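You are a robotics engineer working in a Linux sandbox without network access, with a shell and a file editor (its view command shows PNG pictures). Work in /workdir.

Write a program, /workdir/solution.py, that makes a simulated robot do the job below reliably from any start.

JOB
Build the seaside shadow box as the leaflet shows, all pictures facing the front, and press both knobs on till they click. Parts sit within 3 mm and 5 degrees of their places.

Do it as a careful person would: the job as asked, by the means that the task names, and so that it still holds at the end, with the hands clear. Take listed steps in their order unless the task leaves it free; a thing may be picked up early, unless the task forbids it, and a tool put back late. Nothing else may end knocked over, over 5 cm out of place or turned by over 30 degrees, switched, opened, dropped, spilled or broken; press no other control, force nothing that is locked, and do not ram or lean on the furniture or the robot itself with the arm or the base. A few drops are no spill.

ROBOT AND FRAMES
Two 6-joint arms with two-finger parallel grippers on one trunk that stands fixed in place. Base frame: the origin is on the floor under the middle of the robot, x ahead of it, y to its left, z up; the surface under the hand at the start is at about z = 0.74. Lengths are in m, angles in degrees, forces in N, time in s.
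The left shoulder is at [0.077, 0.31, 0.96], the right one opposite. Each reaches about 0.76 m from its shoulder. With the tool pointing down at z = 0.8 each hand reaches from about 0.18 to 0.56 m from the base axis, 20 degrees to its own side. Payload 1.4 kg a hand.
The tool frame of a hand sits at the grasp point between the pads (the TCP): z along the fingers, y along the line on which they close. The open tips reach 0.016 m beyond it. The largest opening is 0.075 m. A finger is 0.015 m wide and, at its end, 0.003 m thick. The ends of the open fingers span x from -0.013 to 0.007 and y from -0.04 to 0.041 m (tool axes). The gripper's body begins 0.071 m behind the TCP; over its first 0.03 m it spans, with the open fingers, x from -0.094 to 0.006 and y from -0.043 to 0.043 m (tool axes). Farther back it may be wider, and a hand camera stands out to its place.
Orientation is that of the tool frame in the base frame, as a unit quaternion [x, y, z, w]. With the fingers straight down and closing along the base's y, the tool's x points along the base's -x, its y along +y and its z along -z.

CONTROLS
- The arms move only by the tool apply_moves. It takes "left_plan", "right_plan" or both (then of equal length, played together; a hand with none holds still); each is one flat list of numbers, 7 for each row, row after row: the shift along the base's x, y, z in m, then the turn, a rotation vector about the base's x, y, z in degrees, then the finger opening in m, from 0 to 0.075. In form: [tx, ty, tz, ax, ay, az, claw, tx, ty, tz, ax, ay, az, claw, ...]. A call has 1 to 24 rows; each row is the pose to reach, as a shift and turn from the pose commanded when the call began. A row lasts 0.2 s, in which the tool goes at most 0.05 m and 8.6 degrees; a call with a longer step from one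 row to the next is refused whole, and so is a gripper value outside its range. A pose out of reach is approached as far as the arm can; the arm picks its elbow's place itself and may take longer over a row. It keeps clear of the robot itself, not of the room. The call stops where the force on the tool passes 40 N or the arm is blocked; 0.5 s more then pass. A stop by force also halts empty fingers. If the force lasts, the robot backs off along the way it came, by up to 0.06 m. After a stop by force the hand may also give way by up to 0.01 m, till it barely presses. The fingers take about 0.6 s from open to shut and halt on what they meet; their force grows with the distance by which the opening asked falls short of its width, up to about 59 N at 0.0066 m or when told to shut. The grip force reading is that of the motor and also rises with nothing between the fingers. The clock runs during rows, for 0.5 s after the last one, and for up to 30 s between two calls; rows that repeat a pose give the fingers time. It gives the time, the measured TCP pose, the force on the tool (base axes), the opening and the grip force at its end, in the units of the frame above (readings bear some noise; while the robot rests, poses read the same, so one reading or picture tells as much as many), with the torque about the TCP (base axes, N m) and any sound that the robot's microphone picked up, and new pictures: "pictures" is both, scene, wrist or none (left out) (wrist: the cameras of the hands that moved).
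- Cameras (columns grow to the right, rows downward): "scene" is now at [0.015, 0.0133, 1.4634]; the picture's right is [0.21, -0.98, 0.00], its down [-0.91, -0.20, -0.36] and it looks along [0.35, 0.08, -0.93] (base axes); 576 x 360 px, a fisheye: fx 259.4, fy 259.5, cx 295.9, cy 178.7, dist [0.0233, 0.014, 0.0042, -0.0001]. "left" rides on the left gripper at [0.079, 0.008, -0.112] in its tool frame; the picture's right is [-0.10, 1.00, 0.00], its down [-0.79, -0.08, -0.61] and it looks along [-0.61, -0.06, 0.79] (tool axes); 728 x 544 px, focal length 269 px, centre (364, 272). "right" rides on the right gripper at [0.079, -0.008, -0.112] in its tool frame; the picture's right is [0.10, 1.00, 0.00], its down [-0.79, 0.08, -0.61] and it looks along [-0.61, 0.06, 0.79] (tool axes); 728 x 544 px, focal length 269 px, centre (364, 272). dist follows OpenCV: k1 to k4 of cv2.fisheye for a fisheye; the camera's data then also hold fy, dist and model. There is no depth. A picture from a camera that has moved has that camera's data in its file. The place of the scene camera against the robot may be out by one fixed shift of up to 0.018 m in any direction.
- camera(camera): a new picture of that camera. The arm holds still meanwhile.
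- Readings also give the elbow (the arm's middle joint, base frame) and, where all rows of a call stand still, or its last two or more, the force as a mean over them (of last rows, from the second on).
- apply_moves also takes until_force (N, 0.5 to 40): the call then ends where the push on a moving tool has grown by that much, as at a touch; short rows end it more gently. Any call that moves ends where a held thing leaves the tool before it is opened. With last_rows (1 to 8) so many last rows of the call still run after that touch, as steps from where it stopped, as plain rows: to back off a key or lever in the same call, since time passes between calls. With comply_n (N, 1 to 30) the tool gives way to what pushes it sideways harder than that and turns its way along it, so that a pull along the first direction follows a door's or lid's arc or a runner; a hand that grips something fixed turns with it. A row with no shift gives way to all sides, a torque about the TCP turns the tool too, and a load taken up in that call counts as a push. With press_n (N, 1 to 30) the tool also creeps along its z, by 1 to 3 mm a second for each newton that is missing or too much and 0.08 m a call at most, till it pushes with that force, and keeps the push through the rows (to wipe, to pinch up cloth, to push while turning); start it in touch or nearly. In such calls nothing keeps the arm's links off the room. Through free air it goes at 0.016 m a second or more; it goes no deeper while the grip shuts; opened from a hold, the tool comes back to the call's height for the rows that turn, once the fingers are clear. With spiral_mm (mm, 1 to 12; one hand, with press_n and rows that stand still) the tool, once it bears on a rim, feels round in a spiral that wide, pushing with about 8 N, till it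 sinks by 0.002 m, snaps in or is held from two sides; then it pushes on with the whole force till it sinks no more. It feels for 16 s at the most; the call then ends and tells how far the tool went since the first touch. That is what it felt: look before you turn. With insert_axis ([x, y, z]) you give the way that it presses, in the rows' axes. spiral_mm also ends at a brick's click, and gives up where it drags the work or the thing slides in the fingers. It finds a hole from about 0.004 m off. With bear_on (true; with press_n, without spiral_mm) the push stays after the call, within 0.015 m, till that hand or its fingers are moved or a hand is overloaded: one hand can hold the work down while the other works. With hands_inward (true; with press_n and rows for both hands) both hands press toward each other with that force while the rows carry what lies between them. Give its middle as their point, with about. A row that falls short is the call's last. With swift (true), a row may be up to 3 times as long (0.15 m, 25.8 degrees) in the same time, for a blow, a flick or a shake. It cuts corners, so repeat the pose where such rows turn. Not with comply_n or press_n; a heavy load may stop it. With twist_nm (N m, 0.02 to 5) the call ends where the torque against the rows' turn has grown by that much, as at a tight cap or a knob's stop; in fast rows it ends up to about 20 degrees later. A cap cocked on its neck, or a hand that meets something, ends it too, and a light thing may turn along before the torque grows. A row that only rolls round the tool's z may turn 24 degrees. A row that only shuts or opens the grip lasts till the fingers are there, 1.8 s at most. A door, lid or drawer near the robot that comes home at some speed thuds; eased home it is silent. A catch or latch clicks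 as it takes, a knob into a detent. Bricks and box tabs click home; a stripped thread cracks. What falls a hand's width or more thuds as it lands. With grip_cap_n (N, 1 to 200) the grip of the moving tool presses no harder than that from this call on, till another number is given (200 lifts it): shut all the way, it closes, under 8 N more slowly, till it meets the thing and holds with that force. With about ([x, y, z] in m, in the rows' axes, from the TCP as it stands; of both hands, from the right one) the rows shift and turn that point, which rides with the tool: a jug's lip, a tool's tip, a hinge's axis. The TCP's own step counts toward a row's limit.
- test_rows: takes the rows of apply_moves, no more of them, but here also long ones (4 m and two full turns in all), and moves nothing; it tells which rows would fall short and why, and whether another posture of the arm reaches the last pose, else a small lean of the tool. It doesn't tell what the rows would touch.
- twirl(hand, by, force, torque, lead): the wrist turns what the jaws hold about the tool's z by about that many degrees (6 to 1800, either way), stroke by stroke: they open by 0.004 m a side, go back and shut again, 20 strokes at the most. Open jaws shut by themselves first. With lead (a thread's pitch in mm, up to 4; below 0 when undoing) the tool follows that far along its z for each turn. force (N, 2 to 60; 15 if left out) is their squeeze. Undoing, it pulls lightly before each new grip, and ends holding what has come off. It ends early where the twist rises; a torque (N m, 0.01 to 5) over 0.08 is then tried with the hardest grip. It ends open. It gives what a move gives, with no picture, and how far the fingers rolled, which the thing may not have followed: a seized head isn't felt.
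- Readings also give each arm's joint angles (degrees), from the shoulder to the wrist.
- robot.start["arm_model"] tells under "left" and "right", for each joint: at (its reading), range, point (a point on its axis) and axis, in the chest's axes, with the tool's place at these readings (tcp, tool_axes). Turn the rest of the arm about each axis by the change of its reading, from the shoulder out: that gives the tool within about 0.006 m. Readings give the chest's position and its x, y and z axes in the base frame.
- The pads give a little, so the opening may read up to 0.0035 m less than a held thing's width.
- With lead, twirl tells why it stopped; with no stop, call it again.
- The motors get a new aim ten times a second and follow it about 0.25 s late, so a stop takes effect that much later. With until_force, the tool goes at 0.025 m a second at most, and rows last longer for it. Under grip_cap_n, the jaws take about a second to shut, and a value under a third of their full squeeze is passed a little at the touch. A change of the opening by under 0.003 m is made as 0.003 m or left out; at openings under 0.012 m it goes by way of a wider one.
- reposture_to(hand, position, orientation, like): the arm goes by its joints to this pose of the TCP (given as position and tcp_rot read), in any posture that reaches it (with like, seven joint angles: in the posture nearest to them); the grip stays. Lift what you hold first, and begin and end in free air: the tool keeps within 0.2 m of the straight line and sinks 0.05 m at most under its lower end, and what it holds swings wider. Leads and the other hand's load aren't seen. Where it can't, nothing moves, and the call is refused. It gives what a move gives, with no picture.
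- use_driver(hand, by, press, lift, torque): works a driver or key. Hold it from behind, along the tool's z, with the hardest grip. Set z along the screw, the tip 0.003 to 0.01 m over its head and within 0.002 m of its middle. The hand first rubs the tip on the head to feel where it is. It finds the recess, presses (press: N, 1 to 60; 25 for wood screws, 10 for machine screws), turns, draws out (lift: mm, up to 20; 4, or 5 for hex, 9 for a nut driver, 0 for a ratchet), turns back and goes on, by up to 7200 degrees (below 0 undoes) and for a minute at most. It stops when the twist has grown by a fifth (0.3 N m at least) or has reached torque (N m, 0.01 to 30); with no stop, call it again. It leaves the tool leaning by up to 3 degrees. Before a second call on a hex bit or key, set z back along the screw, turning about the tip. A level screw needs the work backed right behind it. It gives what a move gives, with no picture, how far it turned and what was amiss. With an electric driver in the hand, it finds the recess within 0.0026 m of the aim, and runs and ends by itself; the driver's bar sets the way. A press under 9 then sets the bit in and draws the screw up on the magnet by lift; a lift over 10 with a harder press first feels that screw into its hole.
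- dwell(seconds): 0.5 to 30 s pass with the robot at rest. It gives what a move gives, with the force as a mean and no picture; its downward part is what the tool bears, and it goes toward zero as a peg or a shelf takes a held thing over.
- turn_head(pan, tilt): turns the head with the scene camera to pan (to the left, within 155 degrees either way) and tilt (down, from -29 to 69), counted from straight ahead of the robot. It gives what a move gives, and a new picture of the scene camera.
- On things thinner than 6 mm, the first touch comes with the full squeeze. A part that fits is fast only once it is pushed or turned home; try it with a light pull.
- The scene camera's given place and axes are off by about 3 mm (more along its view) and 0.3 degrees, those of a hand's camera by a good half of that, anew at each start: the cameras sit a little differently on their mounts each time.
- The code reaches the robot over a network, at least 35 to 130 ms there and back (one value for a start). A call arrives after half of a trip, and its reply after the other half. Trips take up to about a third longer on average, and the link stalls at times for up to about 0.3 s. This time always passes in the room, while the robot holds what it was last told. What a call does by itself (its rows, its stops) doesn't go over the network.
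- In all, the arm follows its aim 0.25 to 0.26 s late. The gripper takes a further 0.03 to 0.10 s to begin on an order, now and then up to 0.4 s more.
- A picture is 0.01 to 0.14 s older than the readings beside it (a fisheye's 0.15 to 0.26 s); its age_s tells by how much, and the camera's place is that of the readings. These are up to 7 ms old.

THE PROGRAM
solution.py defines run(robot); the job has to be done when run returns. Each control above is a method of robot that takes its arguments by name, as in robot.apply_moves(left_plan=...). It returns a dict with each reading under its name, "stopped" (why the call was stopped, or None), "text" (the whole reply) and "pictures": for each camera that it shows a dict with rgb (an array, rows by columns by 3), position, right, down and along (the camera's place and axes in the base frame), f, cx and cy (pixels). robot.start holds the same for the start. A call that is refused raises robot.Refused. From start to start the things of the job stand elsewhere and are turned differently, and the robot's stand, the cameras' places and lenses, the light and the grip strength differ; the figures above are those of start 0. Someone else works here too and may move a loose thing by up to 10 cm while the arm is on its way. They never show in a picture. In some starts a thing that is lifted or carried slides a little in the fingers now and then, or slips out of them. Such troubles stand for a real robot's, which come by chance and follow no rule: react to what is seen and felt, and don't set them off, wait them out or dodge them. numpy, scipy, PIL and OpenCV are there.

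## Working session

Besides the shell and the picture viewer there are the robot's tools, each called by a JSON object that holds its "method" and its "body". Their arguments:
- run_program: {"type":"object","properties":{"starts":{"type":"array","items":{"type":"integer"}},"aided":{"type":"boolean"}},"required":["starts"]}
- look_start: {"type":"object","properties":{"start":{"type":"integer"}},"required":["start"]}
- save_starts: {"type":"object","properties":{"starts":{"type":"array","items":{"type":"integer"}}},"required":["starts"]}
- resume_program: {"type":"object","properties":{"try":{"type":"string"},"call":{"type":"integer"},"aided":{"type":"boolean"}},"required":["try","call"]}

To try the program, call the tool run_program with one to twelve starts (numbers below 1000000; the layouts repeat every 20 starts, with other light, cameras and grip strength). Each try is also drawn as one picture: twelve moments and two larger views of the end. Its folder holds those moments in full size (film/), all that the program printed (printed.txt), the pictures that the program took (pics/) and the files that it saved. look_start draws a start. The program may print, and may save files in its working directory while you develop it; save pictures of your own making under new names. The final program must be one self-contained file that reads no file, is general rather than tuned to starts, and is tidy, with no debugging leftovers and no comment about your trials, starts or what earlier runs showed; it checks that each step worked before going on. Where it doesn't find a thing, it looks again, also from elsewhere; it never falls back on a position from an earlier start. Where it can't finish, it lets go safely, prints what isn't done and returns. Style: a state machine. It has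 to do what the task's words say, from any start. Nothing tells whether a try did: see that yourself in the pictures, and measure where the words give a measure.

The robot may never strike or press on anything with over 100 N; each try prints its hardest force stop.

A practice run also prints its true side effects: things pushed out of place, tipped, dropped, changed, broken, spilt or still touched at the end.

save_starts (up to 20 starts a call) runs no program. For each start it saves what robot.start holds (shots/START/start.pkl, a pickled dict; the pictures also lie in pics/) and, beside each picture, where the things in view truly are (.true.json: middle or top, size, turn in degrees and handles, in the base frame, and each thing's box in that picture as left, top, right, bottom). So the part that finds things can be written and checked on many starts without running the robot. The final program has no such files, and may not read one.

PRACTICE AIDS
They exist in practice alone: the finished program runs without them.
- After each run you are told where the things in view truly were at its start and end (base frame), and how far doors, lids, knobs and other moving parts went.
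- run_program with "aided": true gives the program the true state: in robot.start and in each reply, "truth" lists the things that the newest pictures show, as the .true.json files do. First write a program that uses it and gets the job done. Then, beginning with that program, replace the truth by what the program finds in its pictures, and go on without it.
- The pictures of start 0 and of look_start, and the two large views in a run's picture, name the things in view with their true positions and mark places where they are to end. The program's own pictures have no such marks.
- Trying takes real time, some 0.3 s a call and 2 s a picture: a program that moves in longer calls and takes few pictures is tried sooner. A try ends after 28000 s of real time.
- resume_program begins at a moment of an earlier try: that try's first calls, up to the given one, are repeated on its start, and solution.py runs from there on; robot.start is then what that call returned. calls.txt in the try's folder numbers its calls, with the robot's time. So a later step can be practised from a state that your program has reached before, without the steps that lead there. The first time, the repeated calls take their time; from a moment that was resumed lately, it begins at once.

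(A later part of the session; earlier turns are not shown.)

```bash
cd /workdir && cat src/55_view.py src/60_arm.py
```

```text
# ---------------------------------------------------------------------------
# Seeing: fitting the belief to one picture, and searching it for a thing
# ---------------------------------------------------------------------------
class Match:
    """How well a thing's edges lay on a picture: the number of points, and the share that agreed."""

    def __init__(self, agreement=()):
        self.count = len(agreement)
        self.share = float(np.mean(agreement)) if self.count else 0.0
        self.seen = self.count >= 10 and self.share >= 0.4
        self.clear = self.seen and self.share >= 0.55
        self.missing = self.count >= 20 and not self.seen


def overall(matches):
    """The share of all the matched things' points that agreed."""
    return np.average([match.share for match in matches.values()], weights=[match.count + 1e-9 for match in matches.values()])


class View:
    """One picture, the camera that took it, and a function that lists the items that may hide parts of it."""

    def __init__(self, belief, picture, camera, screens=list):
        self.belief, self.picture, self.camera, self.screens, self.fields = belief, picture, camera, screens, {}

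    def corners(self, thing):
        """Some of the thing's corners that lie in the picture, in the camera's frame."""
        lens, corners = self.picture.lens, thing.mesh.packed().corners
        points = apply(inverse(self.camera.pose()) @ thing.pose(), corners[::1 + len(corners) // 60])
        pixels = lens.project(points)
        return points[(points[:, 2] > 0.03) & (pixels >= 0).all(1) & (pixels < (lens.width, lens.height)).all(1)]

    def doubt(self, thing):
        """How many pixels the thing may be off in the picture (one standard deviation)."""
        points, moves = self.corners(thing), self.belief.slopes_from(self.camera, thing)
        if not len(points):
            return 0.0
        spread = moves @ self.belief.spread @ moves.T
        rows = [pixel_slopes(points, axis, self.picture.lens.f) for axis in np.eye(2)]
        return np.sqrt(max(((slopes @ spread) * slopes).sum(1).mean() for slopes in rows))

    def field(self, shrink):
        """The directions of the picture's edges, save where something screens it."""
        if shrink not in self.fields:
            lens, real = self.picture.level(shrink)
            hidden = (render(self.screens(), self.camera.pose(), lens, 1)[1] >= 0).astype(np.uint8)
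            self.fields[shrink] = direction_field(real) * (cv2.dilate(hidden, disc_kernel(2)) == 0)[..., None]
        return self.fields[shrink]

    def slide(self, things, move, reach, shrink):
        """Draws the things, after a move, and slides the drawing over the picture by up to reach pixels.

        Gives the best score, the shift in pixels, and the middle of the things' edges in the
        camera's frame; or None if they are not in view.
        """
        lens, camera = self.picture.level(shrink)[0], self.camera.pose()
        items = [(thing.mesh, move @ thing.pose()) for thing in things]
        window = window_round(items, camera, lens, 3)
        if window is None:
            return None
        crop = lens.cropped(*window)
        colour, owner, nearness = render(items, camera, crop)
        own = (owner >= 0).astype(np.uint8)
        template = direction_field(features(colour)) * cv2.dilate(own, disc_kernel(1))[..., None]
        weight = (template ** 2).sum(2)
        v, u = np.nonzero((weight > 0.3) & (own > 0))
        if len(u) < 8:
            return None
        r, (x0, y0, x1, y1) = int(np.ceil(reach / shrink)), window
        area = np.pad(self.field(shrink), ((r, r), (r, r), (0, 0)))[y0:y1 + 2 * r, x0:x1 + 2 * r]
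        scores = sum(cv2.matchTemplate(area[..., k:k + 3].copy(), template[..., k:k + 3].copy(), cv2.TM_CCORR)
                     for k in (0, 3))
        _, best, _, place = cv2.minMaxLoc(scores / weight.sum())
        middle = crop.rays([[u.mean(), v.mean()]])[0] / nearness[v, u].mean()
        return best, (np.array(place) - r) * float(shrink), middle

    def span(self, thing, place):
        """The thing's size in the picture, in pixels, if it were at a pose."""
        size = np.ptp(thing.mesh.packed().corners, axis=0).max()
        return size * self.picture.lens.f / gap(place, self.camera.pose())[0]

    def rough_step(self, things, axis):
        """A first step that lays the things roughly on the picture, by a turn about an axis and a shift."""
        lens, camera, place = self.picture.lens, self.camera.pose(), things[0].pose()
        moves = self.belief.slopes_from(self.camera, things[0])
        turning = axis @ camera[:3, :3] @ moves[3:]
        count = int(np.degrees(np.sqrt(turning @ self.belief.spread @ turning)))
        reach, shrink = min(3 * self.doubt(things[0]), 90), 2 if self.span(things[0], place) > 180 else 1
        best, step = -np.inf, np.zeros(len(turning))
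        for angle in np.radians(2.5) * np.arange(-count, count + 1):
            spin = pose(place[:3, 3], rotation(axis * angle)) @ shift(*-place[:3, 3])
            found = self.slide(things, spin, reach, shrink)
            if found and found[0] > best:
                best, pixels, middle = found
                before = apply(inverse(spin @ camera) @ camera, middle)
                rows = np.vstack([pixel_slopes(before, np.eye(2), lens.f) @ moves, turning])
                surprise = np.r_[(lens.project(middle) - lens.project(before))[0] + pixels, angle]
                step = self.belief.gain(rows, (0.7, 0.7, np.radians(0.7))) @ surprise
        return step

    def study(self, things, others=(), doubt=None, axis=None):
        """Fits the belief to the things' edges, the first thing being the main one. Gives each thing's Match.

        doubt is how many pixels that thing may be off, and axis the one about which it may be turned the most.
        """
        belief, matches = self.belief, {thing: Match() for thing in things}
        things = [thing for thing in things if len(self.corners(thing))]
        if not things:
            return matches
        before, prior = belief.state(), np.linalg.inv(belief.spread)
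        step, information = np.zeros(len(prior)), 0
        if doubt is None:
            doubt = self.doubt(things[0])
            if doubt > 3.5:
                step = self.rough_step(things, self.camera.pose()[:3, 2] if axis is None else axis)
        levels = [(2, 4), (1, 3), (1, 2)]
        if self.span(things[0], things[0].pose()) < 120:
            levels = [(1, 4), (1, 3), (1, 2)]
        elif doubt > 2.5:
            levels = [(4, 4), (2, 4), (2, 3), (1, 3), (1, 2)]
        for shrink, reach in levels:
            belief.restore(before)
            belief.advance(step)
            camera = self.camera.pose()
            edges = Edges(self.picture, camera, [thing.item() for thing in things],
                          [thing.item() for thing in others], self.screens(), shrink, reach)
            if not edges.count:
                continue
            maps = np.array([belief.slopes_from(self.camera, thing) for thing in things])
            blurs = [self.blur(inverse(camera) @ thing.pose()) for thing in things]
            result = edges.solve(maps, blurs, prior, step, [True] * len(things))
            if (shrink, reach) == levels[-1]:
                matches.update({thing: Match(result[2][edges.item == k]) for k, thing in enumerate(things)})
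                result = edges.solve(maps, blurs, prior, step, [matches[thing].seen for thing in things])
                information = result[1]
            step = result[0]
        belief.restore(before)
        if any(match.seen for match in matches.values()):
            belief.advance(step)
            belief.spread = np.linalg.inv(prior + information)
        return matches

    def blur(self, place):
        """The spread of a thing's pose that one picture leaves, for faults of the lens and of the model."""
        root = adjoint(place) * sigmas(0.1 + 0.25 * np.linalg.norm(place[:3, 3]) / self.picture.lens.f / MM, 0.08)
        return root @ root.T

    def on_level(self, pixels, z):
        """Where the rays through the pixels meet a height."""
        camera = self.camera.pose()
        rays = self.picture.lens.rays(pixels) @ camera[:3, :3].T
        return camera[:3, 3] + rays * ((z - camera[2, 3]) / np.minimum(rays[:, 2], -0.05))[:, None]

    def slid(self, things, guess, distance, shrink):
        """The best match of the things when the first is slid over its level from a guess: score and pose."""
        camera, lens = self.camera.pose(), self.picture.lens
        reach = min(distance * lens.f / gap(guess, camera)[0], 120)
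        found = self.slide(things, guess @ inverse(things[0].pose()), reach, shrink)
        if not found:
            return -1.0, guess
        middle = apply(camera, found[2])
        return found[0], shift(*self.on_level(lens.project(found[2]) + found[1], middle[2])[0] - middle) @ guess

    def search(self, things, guesses, distance, sigma, others=(), keep=4):
        """Seeks the first thing, with those riding on it, within a distance of the guessed poses.

        If it is found the belief takes it in. Gives its Match.
        """
        belief, thing = self.belief, things[0]
        span = self.span(thing, guesses[0]) if guesses else 0
        shrink = 4 if span > 200 else 2 if span > 50 else 1
        ranked = sorted((self.slid(things, guess, distance, shrink) for guess in guesses), key=lambda pair: -pair[0])
        ranked = sorted((self.slid(things, guess, 0.02, max(shrink // 2, 1)) for _, guess in ranked[:3 * keep]),
                        key=lambda pair: -pair[0])
        before, tried = belief.state(), []
        best = 0, Match(), before
        for _, guess in ranked:
            if len(tried) < keep and not any(within(guess, other, 0.01, 8) for other in tried):
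                tried.append(guess)
                belief.restore(before)
                belief.put(thing, None, guess, sigma)
                matches = self.study(things, others, doubt=3 if shrink > 2 else 0)
                if matches[thing].seen and overall(matches) > best[0]:
                    best = overall(matches), matches[thing], belief.state()
        belief.restore(best[2])
        return best[1]

    def red_spots(self, z, diameter):
        """The places, on a level, of red patches of about that size."""
        rgb = cv2.GaussianBlur(self.picture.rgb, (0, 0), 0.7).astype(np.float32)
        red = (rgb[..., 0] > 1.75 * rgb[..., 1] + 8) & (rgb[..., 0] > 1.6 * rgb[..., 2] + 8)
        count, _, stats, middles = cv2.connectedComponentsWithStats(red.astype(np.uint8))
        if count < 2:
            return []
        places, camera = self.on_level(middles[1:], z), self.camera.pose()
        across = diameter * self.picture.lens.f / ((places - camera[:3, 3]) @ camera[:3, 2])
        fill = stats[1:, cv2.CC_STAT_AREA] / across ** 2
        return list(places[(fill > 0.2) & (fill < 2.6)])


# ---------------------------------------------------------------------------
# Moving an arm
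# ---------------------------------------------------------------------------
class Trouble(Exception):
    """A step did not work out."""


class Obstacles:
    """The bounding boxes of some (mesh, pose) items."""
    FAR = 0.04

    def __init__(self, items):
        solids = [(inverse(T @ middle), half) for mesh, T in items for middle, half in mesh.solids]
        self.frames = np.array([frame for frame, _ in solids]).reshape(-1, 4, 4)
        self.halves = np.array([half for _, half in solids]).reshape(-1, 3)

    def distances(self, points, chosen=slice(None)):
        frames = self.frames[chosen]
        beyond = np.abs(points @ frames[:, :3, :3].transpose(0, 2, 1) + frames[:, None, :3, 3]) - self.halves[chosen, None]
        return np.linalg.norm(np.maximum(beyond, 0), axis=2) + np.minimum(beyond.max(2), 0)

    def clearance(self, T, probes):
        """The least gap, up to FAR, between the boxes and balls (x, y, z, radius) given in the frame T."""
        points = apply(T, probes[:, :3])
        low, high = points.min(0), points.max(0)
        frames = self.frames
        middles = -(frames[:, None, :3, 3] @ frames[:, :3, :3])[:, 0]
        extents = (self.halves[:, None] @ np.abs(frames[:, :3, :3]))[:, 0] + self.FAR + probes[:, 3].max()
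        near = ((middles + extents > low) & (middles - extents < high)).all(1)
        return min((self.distances(points, near) - probes[:, 3]).min(initial=self.FAR), self.FAR)


class Arm:
    """One arm. All poses that it is given are true ones, as the belief has them."""
    OFFSETS = np.radians([0.5, 0.6, 0.6, 3, 2.5, 3.5])
    SLACK = sigmas(1.2, 0.35)
    FRICTION = np.array([0.13, 0.5, 0.2, 0.15, 0.24, 0.18])
    SCATTER, LEAST_STEP = np.radians([0.1, 0.14, 0.18, 0.16, 0.12, 0.13]), 0.06
    STIFFNESS, WIDEST = np.radians([80, 80, 80, 11, 10, 10]), 0.075

    def __init__(self, robot, belief, side):
        self.robot, self.belief, self.side, self.chain = robot, belief, side, Chain(robot.start, side)
        self.outward = 1 if side == "left" else -1
        self.berth = shift(0.186, 0.48 * self.outward, 0.99) @ turn("z", 55 * self.outward) @ DOWN
        self.shoulder = belief.add(Thing("shoulder", None, None, np.eye(4)), sigmas(25, 0.05))
        self.joints = belief.add(Joints(self.chain, self.shoulder), self.OFFSETS)
        self.tool = belief.add(Thing("hand", None, self.joints, np.eye(4)), self.SLACK)
        # Whatever the joints' offsets, the position reads about right on the table ahead of the shoulder.
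        self.joints.read(shift(0.38, 0.31 * self.outward, 0.8) @ DOWN)
        belief.tell(belief.slopes(self.joints)[:3], np.zeros(3), np.full(3, 2.5 * MM))
        self.clicks = 0
        self.note(robot.start)
        self.mount = inverse(self.joints.reading) @ camera_pose(robot.start["pictures"][side])
        self.lens = hand_picture(robot.start["pictures"][side]).lens
        self.camera = belief.add(Thing("camera", None, self.tool, self.mount), sigmas(1.5, 0.2))
        self.command, self.opening = self.joints.reading, self.width
        self.friction, self.sag = self.FRICTION, np.zeros(6)

    def pose(self):
        return self.tool.pose()

    def items(self):
        return hand_items(self.pose(), self.width)

    def fingers(self):
        return Mesh().add(FINGER, shift(y=self.width / 2)).add(FINGER, MIRROR @ shift(y=self.width / 2))

    def links(self):
        """The forearm and the wrist, as rough bars."""
        bars, places = [], apply(self.shoulder.local, self.joints.places)
        for a, b in zip(places[1:5], places[2:6]):
            length = np.linalg.norm(b - a)
            axis = np.cross((0, 0, 1), b - a)
            lean = rotation(axis / (np.linalg.norm(axis) + 1e-9) * np.arccos((b - a)[2] / length))
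            bars.append((Mesh().block((-42, 42), (-42, 42), (-30, length / MM + 30), CHARCOAL), pose(a, lean)))
        return bars

    def balls(self, angles):
        """Balls (x, y, z, radius) that outline the arm from the elbow on, at these joint readings."""
        places = apply(self.shoulder.local, self.chain.forward(angles + self.joints.offsets)[1])
        spine, hand = np.vstack([np.linspace(places[2], places[3], 7), places[4:]]), hand_probes(self.opening)
        hand = np.vstack([hand[hand[:, 3] == 0][::5], hand[hand[:, 3] > 0]])
        return np.vstack([np.c_[spine, np.full(len(spine), 0.05)],
                          np.c_[apply(self.place(angles), hand[:, :3]), hand[:, 3]]])

    def holds(self, thickness):
        return self.opening == 0 and thickness - 3.6 * MM < self.width < thickness + 1.5 * MM

    def note(self, reply):
        """Takes in the readings of a reply. What was known of the arm's give fades as it moves."""
        side = self.side
        reading = pose(reply[side + "_position"], Rotation.from_quat(reply[side + "_tcp_rot"]).as_matrix())
        distance, angle = gap(reading, self.joints.reading)
        travel = distance / 0.25 + angle / 60
        share = np.exp(-travel)
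        self.tool.local = nudge(share * step_of(self.tool.local))
        self.belief.fade(self.tool, share, self.SLACK)
        self.belief.loosen(self.joints, self.OFFSETS * 0.03 * np.sqrt(travel))
        self.joints.read(reading)
        self.width = reply[side + "_width"]
        self.clicks += any(sound in reply["text"] for sound in ("snap", "click"))

    def solve(self, poses):
        """Joint readings at which the tool truly has these poses, and the degrees to spare."""
        return self.chain.solve(inverse(self.shoulder.local) @ poses @ inverse(self.tool.local), self.joints.offsets)

    def place(self, angles):
        """The tool's true pose at these joint readings."""
        return self.shoulder.local @ self.chain.forward(angles + self.joints.offsets)[0] @ self.tool.local

    def send(self, commands, opening=None, rest=1, pace=0.03, **options):
        """Plays commanded poses, with rows put between them as needed, and holds the last one for some rows."""
        self.opening = min(self.opening if opening is None else opening, self.WIDEST)
        rows = []
        for a, b in zip([self.command, *commands], commands):
            count = max(1, int(np.ceil(max(np.divide(gap(a, b), (pace, 6))))))
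            rows += [blend(a, b, (k + 1) / count) for k in range(count)]
        rows += [rows[-1] if rows else self.command] * rest
        for first in range(0, len(rows), 22):
            chunk, origin = rows[first:first + 22], self.command
            plan = [[*(T[:3, 3] - origin[:3, 3]), *np.degrees(rotation_vector(T[:3, :3] @ origin[:3, :3].T)), self.opening]
                    for T in chunk]
            reply = self.robot.apply_moves(**{self.side + "_plan": np.ravel(plan).tolist()}, **options)
            self.note(reply)
            self.command = chunk[-1]
            if reply["stopped"] or "out of reach" in reply["text"]:
                self.wait()
                self.command = self.aim(self.joints.angles)
                raise Trouble(f"the {self.side} arm was stopped: {reply['stopped'] or 'out of reach'}")

    def eased(self, path):
        """A path of joint readings with more put between them where the elbow, nearly straight, has to go slowly."""
        rows = []
        for a, b in zip([self.joints.angles, *path], path):
            rate = np.interp(min(a[2], b[2]), (30, 55), (2, 6))
            rows += list(np.linspace(a, b, 2 + int(abs(b[2] - a[2]) / rate))[1:])
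        return rows

    def drive(self, path, free=True, lead=0.0, **options):
        """Goes through joint readings, commanding each joint ahead by a lead and by what its friction holds back.

        A joint that is to stay is commanded to the middle of its friction band. In free air, the
        error that remains tells how wide the bands are and where they lie.
        """
        reached, ways, commands = self.joints.angles, np.zeros(6), []
        for angles in self.eased(path):
            moving = np.abs(angles - reached) > self.LEAST_STEP
            ways = np.where(moving, np.sign(angles - reached), ways)
            reached = np.where(moving, angles, reached)
            commands.append(self.aim(reached + lead + ways * self.friction))
        self.send(commands, **options)
        if free:
            short = np.clip(reached - self.joints.angles, -1, 1)
            self.sag = np.clip(self.sag + 0.3 * short * ((ways != 0) | (np.abs(short) > 0.3)), -2.5, 2.5)
            self.friction = np.clip(self.friction + 0.1 * np.clip(short, -0.4, 0.4) * ways,
                                    0.5 * self.FRICTION, 2 * self.FRICTION)

    def aim(self, angles):
        """The pose to command for these joint angles, given how the joints sag."""
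        return self.chain.forward(np.clip(angles + self.sag, *(self.chain.limits + (0.5, -0.5)).T))[0]

    def lead(self, points, forces):
        """The degrees by which the soft joints are deflected when the hand exerts forces at points (base frame)."""
        here = self.pose()
        force, torque = np.sum(forces, 0), np.cross(np.subtract(points, here[:3, 3]), forces).sum(0)
        return self.joints.slopes.T @ np.r_[force @ here[:3, :3], torque @ here[:3, :3]] / self.STIFFNESS

    def glide(self, poses, pace=0.01, **options):
        """Goes straight from pose to pose."""
        path = []
        for a, b in zip([self.pose(), *poses], poses):
            count = max(1, int(np.ceil(max(np.divide(gap(a, b), (pace, 4))))))
            path += [blend(a, b, (k + 1) / count) for k in range(count)]
        self.drive(self.solve(path)[0], **options)

    def rise(self, height, **options):
        self.glide([shift(z=height) @ self.pose()], **options)

    def error(self, goal, point):
        """The step that would bring a point of the tool to the goal, and that point's step for a radian of each joint.

        Both are given in level axes: along the fingers' faces, across them, and up.
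        """
        here, along = self.pose(), np.cross(goal[:3, 1], (0, 0, 1))
        along /= np.linalg.norm(along)
        axes = np.array([along, np.cross((0, 0, 1), along), (0, 0, 1)])
        step = np.r_[axes @ (apply(goal, point) - apply(here, point)), axes @ rotation_vector(goal[:3, :3] @ here[:3, :3].T)]
        return step, adjoint(inverse(pose(apply(here, point), axes.T)) @ self.joints.pose()) @ self.joints.slopes

    def step_to(self, goal, point, tolerance, **options):
        """One small move toward the goal. As each joint that moves adds some scatter, only the useful ones do."""
        step, slopes = self.error(goal, point)
        step, slopes, best = step / tolerance, slopes / tolerance[:, None], (np.inf, None)
        for used in list(itertools.product((0, 1), repeat=6))[1:]:
            change = np.linalg.lstsq(slopes * used, step, rcond=None)[0]
            change *= np.degrees(np.abs(change)) > self.LEAST_STEP
            scatter = (slopes * self.SCATTER * (change != 0)) ** 2
            cost = ((step - slopes @ change) ** 2).sum() + 0.5 * scatter.sum() + 1e3 * (not change.any())
            best = min(best, (cost, np.degrees(change)), key=by_first)
        self.drive([self.joints.angles + best[1]], **options)

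    def settle(self, goal, point, tolerance, tries=8, **options):
        """Corrects the arm until a point of the tool is within a tolerance of where it would be at the goal."""
        for _ in range(tries):
            if (np.abs(self.error(goal, point)[0]) < tolerance).all():
                return
            self.step_to(goal, point, tolerance, **options)

    def push(self, goal, point, newtons, sway=0.0):
        """Presses a point of the tool straight down, by deflecting the joints from where they would be at a goal.

        With sway, a level force meanwhile winds outward to that many newtons, which works a caught part loose.
        """
        turns = np.linspace(0, 2, 15)[:15 * (sway > 0)]
        winding = sway * (0.4 + 0.3 * turns) * np.exp(2j * np.pi * turns)
        angles, commands = self.solve(goal)[0], []
        for level in (0, 0, *winding, 0):
            lead = self.lead([apply(self.pose(), point)], [(level.real, level.imag, -newtons)])
            commands.append(self.aim(angles + lead + np.clip(lead, -self.friction, self.friction)))
        self.send(commands, rest=2, pace=0.015 if sway else 0.008)

    def tow(self, track, held, sole):
        """Slides a gripped thing along a track. The joints lead by what the friction under its sole takes."""
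        newtons = 3.5
        for first in range(0, len(track) - 1, 4):
            leg = track[first:first + 5]
            feet, ways = apply(leg[0], sole), apply(leg[-1], sole) - apply(leg[0], sole)
            unit = self.lead(feet, ways / (np.linalg.norm(ways, axis=1)[:, None] + 0.3 * MM) / len(sole))
            goals = [shift(z=-2 * MM) @ T @ held for T in leg[1:]]
            self.glide(goals, pace=0.004, free=False, lead=newtons * unit)
            short, torques = self.solve(goals[-1])[0] - self.joints.angles, unit * self.STIFFNESS
            newtons = np.clip(newtons + 0.6 * short @ torques / (unit @ torques + 0.05), 1, 8)
        self.relax()

    def relax(self):
        """Stops pushing: the joints are commanded to where they are."""
        self.drive([self.joints.angles], free=False, pace=0.008)

    def wait(self):
        self.note(self.robot.dwell(seconds=1.0))

    def jaws(self, opening):
        self.send([], opening, rest=4)

    def exits(self, end, obstacles, probes, room):
        """Clear ways up and in from a pose, each as its cost, its joint readings and the gap at its far end."""
        inward = (self.chain.points[0] - end[:3, 3]) * (1, 1, 0)
        inward /= np.linalg.norm(inward)
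        needed, found = min(obstacles.clearance(end, probes) - 1.5 * MM, room), []
        for lift, pull, power in itertools.product((0, 0.03, 0.06, 0.1, 0.15), (0, 0.04, 0.09), (2, 0.7)):
            if power < 1 and not (lift and pull):
                continue
            shares = np.linspace(0, 1, 2 + int((lift + pull) / 0.015))
            steps = np.outer(shares ** power, inward * pull) + np.outer(shares, (0, 0, lift))
            path, spare = self.solve([shift(*step) @ end for step in steps])
            path = np.clip(path, *(self.chain.limits + (1, -1)).T)
            gaps = [obstacles.clearance(self.place(angles), probes) for angles in path]
            if min(gaps) >= needed:
                stretch = np.maximum(np.minimum(spare[0], (14, 3)) - spare.min(), 0) @ (0.012, 0.06)
                cost = lift + 1.3 * pull + 10 * max(room - gaps[-1], 0) + stretch
                found.append((cost, list(path), gaps[-1] - 1.5 * MM))
        return found

    def routes(self, goal, obstacles, probes, room=0.022):
        """Clear ways to the goal, as joint readings, the shortest first. A way may rise and draw in at either end."""
        def crossing(a, b, gaps):
            ends = self.place(a), self.place(b)
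            distance, angle = gap(*ends)
            path = np.linspace(a, b, 2 + int(max(distance / 0.02, angle / 5, np.abs(b - a).max() / 5)))
            for T in map(self.place, path):
                needed = min(room, *(near + 0.1 * gap(T, end)[0] for near, end in zip(gaps, ends)))
                if obstacles.clearance(T, probes) < needed:
                    return None
            return list(path)

        pairs = itertools.product(*(self.exits(end, obstacles, probes, room) for end in (self.pose(), goal)))
        for (_, first, near), (_, last, far) in sorted(pairs, key=lambda pair: pair[0][0] + pair[1][0]):
            middle = crossing(first[-1], last[-1], (near, far))
            if middle:
                yield first[1:] + middle + last[::-1]
```

```bash
cd /workdir && cat src/65_kit.py src/72_fitting.py
```

```text
# ---------------------------------------------------------------------------
# The things of the job, and the ways to hold them
# ---------------------------------------------------------------------------
PINCH = np.array([1.4 * MM, 0, FINGER_TIP])


def at(x, y, z=0.0, yaw=0.0):
    """A level pose, given in mm and degrees."""
    return shift(x * MM, y * MM, z * MM) @ turn("z", yaw)


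def grips_at(place, offsets=(0,), leans=(0,), yaws=(0, 180)):
    """Tool poses that pinch across a place's y, each with how awkward it is. The fingertips reach down to the place."""
    return [(place @ at(offset, 0, 5.2 * abs(np.sin(np.radians(lean))), yaw) @ turn("y", lean) @ DOWN @ shift(*-PINCH),
             0.09 * abs(lean) + 0.1 * abs(offset)) for offset in offsets for lean in leans for yaw in yaws]


class Part(Thing):
    """A thing to be built in.

    seat is its pose in the box, and turns are the yaws under which it looks the same. entry is how far
    above the seat it meets its socket, grooves or pins, depth how deep it stands in its holder, and short
    how far above the seat it may seem to stop when it is down.
    crowns are the grips, right at its top, for setting it upright once it stands in the box.
    """

    def __init__(self, name, mesh, side, grips, thickness, seat, entry, depth=0.0, turns=(0,), short=2.0):
        super().__init__(name, mesh, None, np.eye(4))
        self.side, self.seat, self.turns = side, seat, [turn("z", yaw) for yaw in turns]
        self.thickness, self.entry, self.depth, self.short = np.multiply((thickness, entry, depth, short), MM)
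        self.height, self.sole = mesh.packed().corners[:, 2].max(), mesh.corners[mesh.corners[:, 2] < 0.1 * MM]
        self.skin = np.pad(mesh.skin(), ((0, 0), (0, 1)))
        self.tolerance = sigmas((0.6, 0.5, 2.0), (1.0, 0.7, min(np.degrees(MM / np.ptp(self.skin[:, 0])), 2)))
        body, own = hand_probes(0), Obstacles([(mesh, np.eye(4))])
        self.grips = [(grip, cost) for grip, cost in grips if own.clearance(grip, body[body[:, 3] > 0]) > 0.012]
        self.upright, self.board, self.holder, self.crowns = depth > 0, None, None, []


IN_SLOT = sigmas((0.25, 0.2, 0.15), (1.0, 0.15, 0.3))
LOOSE = sigmas((10, 10, 6), (5, 5, 8))


class Kit:
    """Everything on the table. The parts are listed in the leaflet's order."""

    def __init__(self, belief):
        self.belief, self.parts = belief, []
        self.box, self.leaflet = self.add("box", box_mesh()), self.add("leaflet", leaflet_mesh())
        leans = (0, 15, -15, 30, -30, 45, -45)
        slots = [(holder, length, 9.5) for _, length, holder, _, _, _ in CUTOUTS.values()]
        slots += [(holder, 100, HOLDER_DEPTH) for holder in SIDE_HOLDERS]
        long_slots = [(holder, 152, HOLDER_DEPTH) for holder in (SKY_HOLDER, PANE_HOLDER)]
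        self.boards = {"left": self.add("cutout board", board_mesh(slots)),
                       "right": self.add("panel board", board_mesh(long_slots, RAILS))}

        for name, (mesh, _, holder, socket, height, offsets) in CUTOUTS.items():
            grips = grips_at(at(0, 0, height), offsets, leans[:5])
            cutout = Part(name, mesh, "left", grips, 4, at(*socket, FLOOR_TOP), SOCKET_DEPTH, 9.5)
            cutout.crowns = grips_at(at(0, 0, max(height, cutout.height / MM - 14)), offsets, leans[:5])
            self.stand(cutout, holder)
        self.cutouts = list(self.parts)
        grooves, grips = POST_TOP - FLOOR_TOP, grips_at(at(0, 0, 66), (0, 15, -15), leans, (0,))
        for name, x, holder in zip(("left side panel", "right side panel"), (-82.4, 82.4), SIDE_HOLDERS):
            seat = at(x, 0, FLOOR_TOP, 90)
            self.stand(Part(name, side_mesh(), "left", grips, 4, seat, grooves, HOLDER_DEPTH, (0, 180), 5), holder)
        grips = grips_at(at(0, 0, 67), (0, 15, -15, 35, -35), leans)
        for name, mesh, y, holder in (("sky", sky_mesh(), 56.4, SKY_HOLDER), ("pane", pane_mesh(), -56.4, PANE_HOLDER)):
            self.stand(Part(name, mesh, "right", grips, 4, at(0, y, FLOOR_TOP), grooves, HOLDER_DEPTH, short=5), holder)
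        self.pane = self.parts[-1]
        self.lid = Part("top frame", lid_mesh(), "right", grips_at(at(0, 0, 11), (0, 12, -12), leans[:5], (0,)), 14,
                        at(0, 0, POST_TOP), PIN_TOP - POST_TOP, turns=(0, 180))
        lid_top = POST_TOP + LID_THICKNESS
        grips = [(grip, awkward + height / 2) for height in (4, 8)
                 for grip, awkward in grips_at(at(0, 0, height), (0,), leans[:5], (0, 15))]
        self.knobs = [Part(name, knob_mesh(), "right", grips, 18, at(*pin, lid_top), PIN_TOP - lid_top,
                           turns=range(0, 360, 30), short=5.5) for name, pin in zip(("front knob", "back knob"), PINS)]
        self.parts += [belief.add(part, LOOSE) for part in (self.lid, *self.knobs)]
        for part in (self.lid, *self.knobs):
            part.board = self.boards["right"]
        self.unknown = [*self.boards.values(), self.box, self.leaflet, self.lid, *self.knobs]

        posts = [at(80 * x, 54 * y, POST_TOP - 16, yaw) for x, y in rectangle(-1, 1, -1, 1) for yaw in (0, 90)]
        self.handles = {self.box: [(post, 16 * MM) for post in posts],
                        self.boards["left"]: [(at(*holder, BOARD_TOP + 3), 10.7 * MM) for holder, _, _ in slots],
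                        self.boards["right"]: [(at(x, y, BOARD_TOP + 3, 90), 8 * MM) for x in RAILS for y in (-35, -85)]}

    def add(self, name, mesh):
        return self.belief.add(Thing(name, mesh, None, np.eye(4)), LOOSE)

    def stand(self, part, holder):
        part.board, part.holder = self.boards[part.side], at(*holder, BOARD_TOP)
        part.parent, part.local = part.board, part.holder
        self.parts.append(self.belief.add(part, IN_SLOT))

    def with_riders(self, thing):
        return [thing] + [part for part in self.parts if part is not thing and part.rides_on(thing)]

    def things(self):
        """The things whose places are known."""
        return [thing for thing in (self.box, *self.boards.values(), self.leaflet, *self.parts)
                if not any(thing.rides_on(other) for other in self.unknown)]

    def level(self, place):
        """The height of the surface, board or table, at a place."""
        for board in self.boards.values():
            if self.lies_on(board, place):
                return TABLE_Z + BOARD_TOP * MM
        return TABLE_Z

    def lies_on(self, board, place):
        known = board in self.boards.values() and board not in self.unknown
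        return known and np.abs(apply(inverse(board.pose()), place)[:2]).max() < 0.14

    def nearest(self, place):
        """The box or board that is nearest to a place."""
        return min((self.box, *self.boards.values()),
                   key=lambda thing: (not self.lies_on(thing, place), np.linalg.norm(thing.pose()[:3, 3] - place)))

    def loose(self):
        """The parts that lie about by themselves."""
        return [part for part in self.parts if part.parent is None and part not in self.unknown]

    def seek(self, view, thing, middle, distance):
        """Searches a picture for a thing within a distance of a place. Tells whether it was found."""
        things, upright = self.with_riders(thing), turn("z", -90)
        others = [other for other in self.things() if other not in things]
        if thing in self.knobs:
            spots = [spot for spot in view.red_spots(TABLE_Z + 0.018, 0.018)
                     if np.hypot(*(spot - middle)[:2]) < distance and not self.crowded(spot, others)]
            guesses, reach, sigma = [shift(*spot[:2], self.level(spot)) for spot in spots], 0.005, flat(4, 0.1)
        else:
            if thing is self.lid:
                yaws, z, sigma = range(0, 180, 12), TABLE_Z + 0.012, LOOSE
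            else:
                yaws, z, sigma = range(0, 360, 12) if thing is self.box else range(-15, 16, 5), TABLE_Z, flat(10, 8)
                if thing is self.box and thing not in self.unknown:
                    yaws = heading(thing.pose()) + 90 + np.arange(-48, 49, 8)
            spots = np.arange(-int(distance / 0.18), int(distance / 0.18) + 1) * 0.2
            guesses = [shift(middle[0], middle[1] + y, z) @ turn("z", yaw) @ upright for yaw in yaws for y in spots]
            reach = min(distance, 0.17)
        found = view.search(things, guesses, reach, sigma, others).seen
        if found and thing in self.unknown:
            self.unknown.remove(thing)
        return found

    def seek_unknown(self, view):
        """Searches a picture for the things whose places are unknown: the boards first, the rest from where they lie."""
        left, right = self.boards.values()
        for board, y in ((left, 0.25), (right, -0.33)):
            if board in self.unknown:
                self.seek(view, board, np.array([0.41, y, TABLE_Z]), 0.2)
        if left not in self.unknown and right not in self.unknown:
            middle, tray = (left.pose()[:3, 3] + right.pose()[:3, 3]) / 2, right.pose()[:3, 3]
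            places = {self.box: (middle, 0.2), self.leaflet: (middle + (0.2, 0, 0), 0.17), self.lid: (tray, 0.2)}
            for thing, (place, distance) in {**places, **dict.fromkeys(self.knobs, (tray, 0.3))}.items():
                if thing in self.unknown:
                    self.seek(view, thing, place, distance)
        for part in self.parts:
            if part.upright and part in self.unknown and self.box not in self.unknown:
                self.seek_plate(view, part)

    def seek_plate(self, view, part):
        """Checks whether a lost plate has stayed in its holder or has sunk into its seat."""
        before, others = self.belief.state(), self.things()
        for base, local in ((part.board, part.holder), (self.box, part.seat)):
            self.belief.put(part, base, local, IN_SLOT)
            if view.study([part], others)[part].clear:
                self.unknown.remove(part)
                return
            self.belief.restore(before)

    def crowded(self, spot, others):
        """Whether a red patch there belongs to another knob or to a cutout."""
        return any(np.hypot(*(spot - thing.pose()[:3, 3])[:2]) < (0.012 if thing in self.knobs else 0.05)
                   for thing in others if thing in self.knobs + self.cutouts)


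# ---------------------------------------------------------------------------
# Lowering a held part into a slot or onto pins
# ---------------------------------------------------------------------------
class Fitting:
    """A held part's way down to a seat on a base. It meets the base at the height entry and starts at hover."""
    # Presses, each as newtons down and newtons of sway, for a part that is caught at the mouth or farther in.
    AT_MOUTH = ((2, 0.6), (2, 1.3), (3, 2.0), (4, 2.4))
    INSIDE = (None, (3, 0.0), (5, 1.0), (8, 1.5), (11, 1.5))
    MOUTH, GIVE = 4.5 * MM, 0.25 * MM

    def __init__(self, arm, part, base, seat, entry, hover):
        self.arm, self.part, self.base, self.seat, self.entry, self.hover = arm, part, base, seat, entry, hover

    def aim(self, height, offset=(0, 0)):
        """The tool's pose that holds the part that high above the seat, and so many mm beside it."""
        return shift(z=height) @ self.base.pose() @ self.seat @ at(*offset) @ inverse(self.part.local)

    def foot(self):
        return self.part.local[:3, 3]

    def errors(self):
        """How far each corner of the part's sole is from its place."""
        return apply(inverse(self.base.pose() @ self.seat) @ self.part.pose(), self.part.sole) - self.part.sole

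    def height(self):
        return self.errors()[:, 2].mean()

    def astray(self):
        return np.abs(self.errors()[:, :2]).max()

    def guided(self):
        """Whether a panel is so far down between the posts that it runs in their grooves."""
        return self.entry > 0.05 and self.height() < self.entry - 0.03

    def engaged(self):
        return self.guided() or (self.errors()[:, 2].max() < self.entry - self.MOUTH and self.astray() < 3.5 * MM)

    def seated(self):
        return self.engaged() and self.height() < self.part.short

    def approach(self):
        """Brings the part to just above the mouth, from below or from above."""
        arm, near = self.arm, self.entry + 6 * MM
        if self.height() < near:
            arm.rise(near - self.errors()[:, 2].min(), pace=0.005)
        else:
            arm.settle(self.aim(self.hover), self.foot(), sigmas((2, 2, 6), 1.5), 3)
            arm.glide([self.aim(near)], pace=0.006)

    def enter(self, offset):
        """Lines the part up finely and sets it into the mouth."""
        self.arm.settle(self.aim(self.entry + 4 * MM, offset), self.foot(), self.part.tolerance, 6)
        self.arm.step_to(self.aim(self.entry - 3 * MM, offset), self.foot(), self.part.tolerance, free=False)

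    def lower(self, offset):
        """Lowers the part step by step. Where it catches it is pressed, gently at first, and worked about."""
        lowest, stalls = self.height(), 0
        while lowest > 0.5 * MM and (self.guided() or self.astray() < 5 * MM):
            inside = lowest < self.entry - self.MOUTH
            presses = self.INSIDE[:2 if lowest < self.part.short + 0.5 * MM else None] if inside else self.AT_MOUTH
            if stalls >= len(presses):
                break
            if presses[stalls]:
                self.arm.push(self.aim(lowest, (0, 0) if inside else offset), self.foot(), *presses[stalls])
                reached = self.height() + self.GIVE * presses[stalls][0]
            else:
                goal = self.aim(lowest - (0.015 if lowest > 0.018 else 0.006))
                self.arm.step_to(goal, self.foot(), self.part.tolerance * (1, 1, 0.4, 1, 1, 1), free=False)
                reached = self.height()
            lowest, stalls = (reached, 0) if reached < lowest - 1.5 * MM else (lowest, stalls + 1)
        self.arm.relax()

    def square(self):
        """Stands a seated plate upright in the play of its socket, by turning it about its foot."""
        beside = self.part.pose()[:3, 3] - (self.base.pose() @ self.seat)[:3, 3]
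        self.arm.settle(shift(*beside) @ self.aim(0), self.foot(), sigmas(3, (1.5, 3, 3)), 3, free=False)
```

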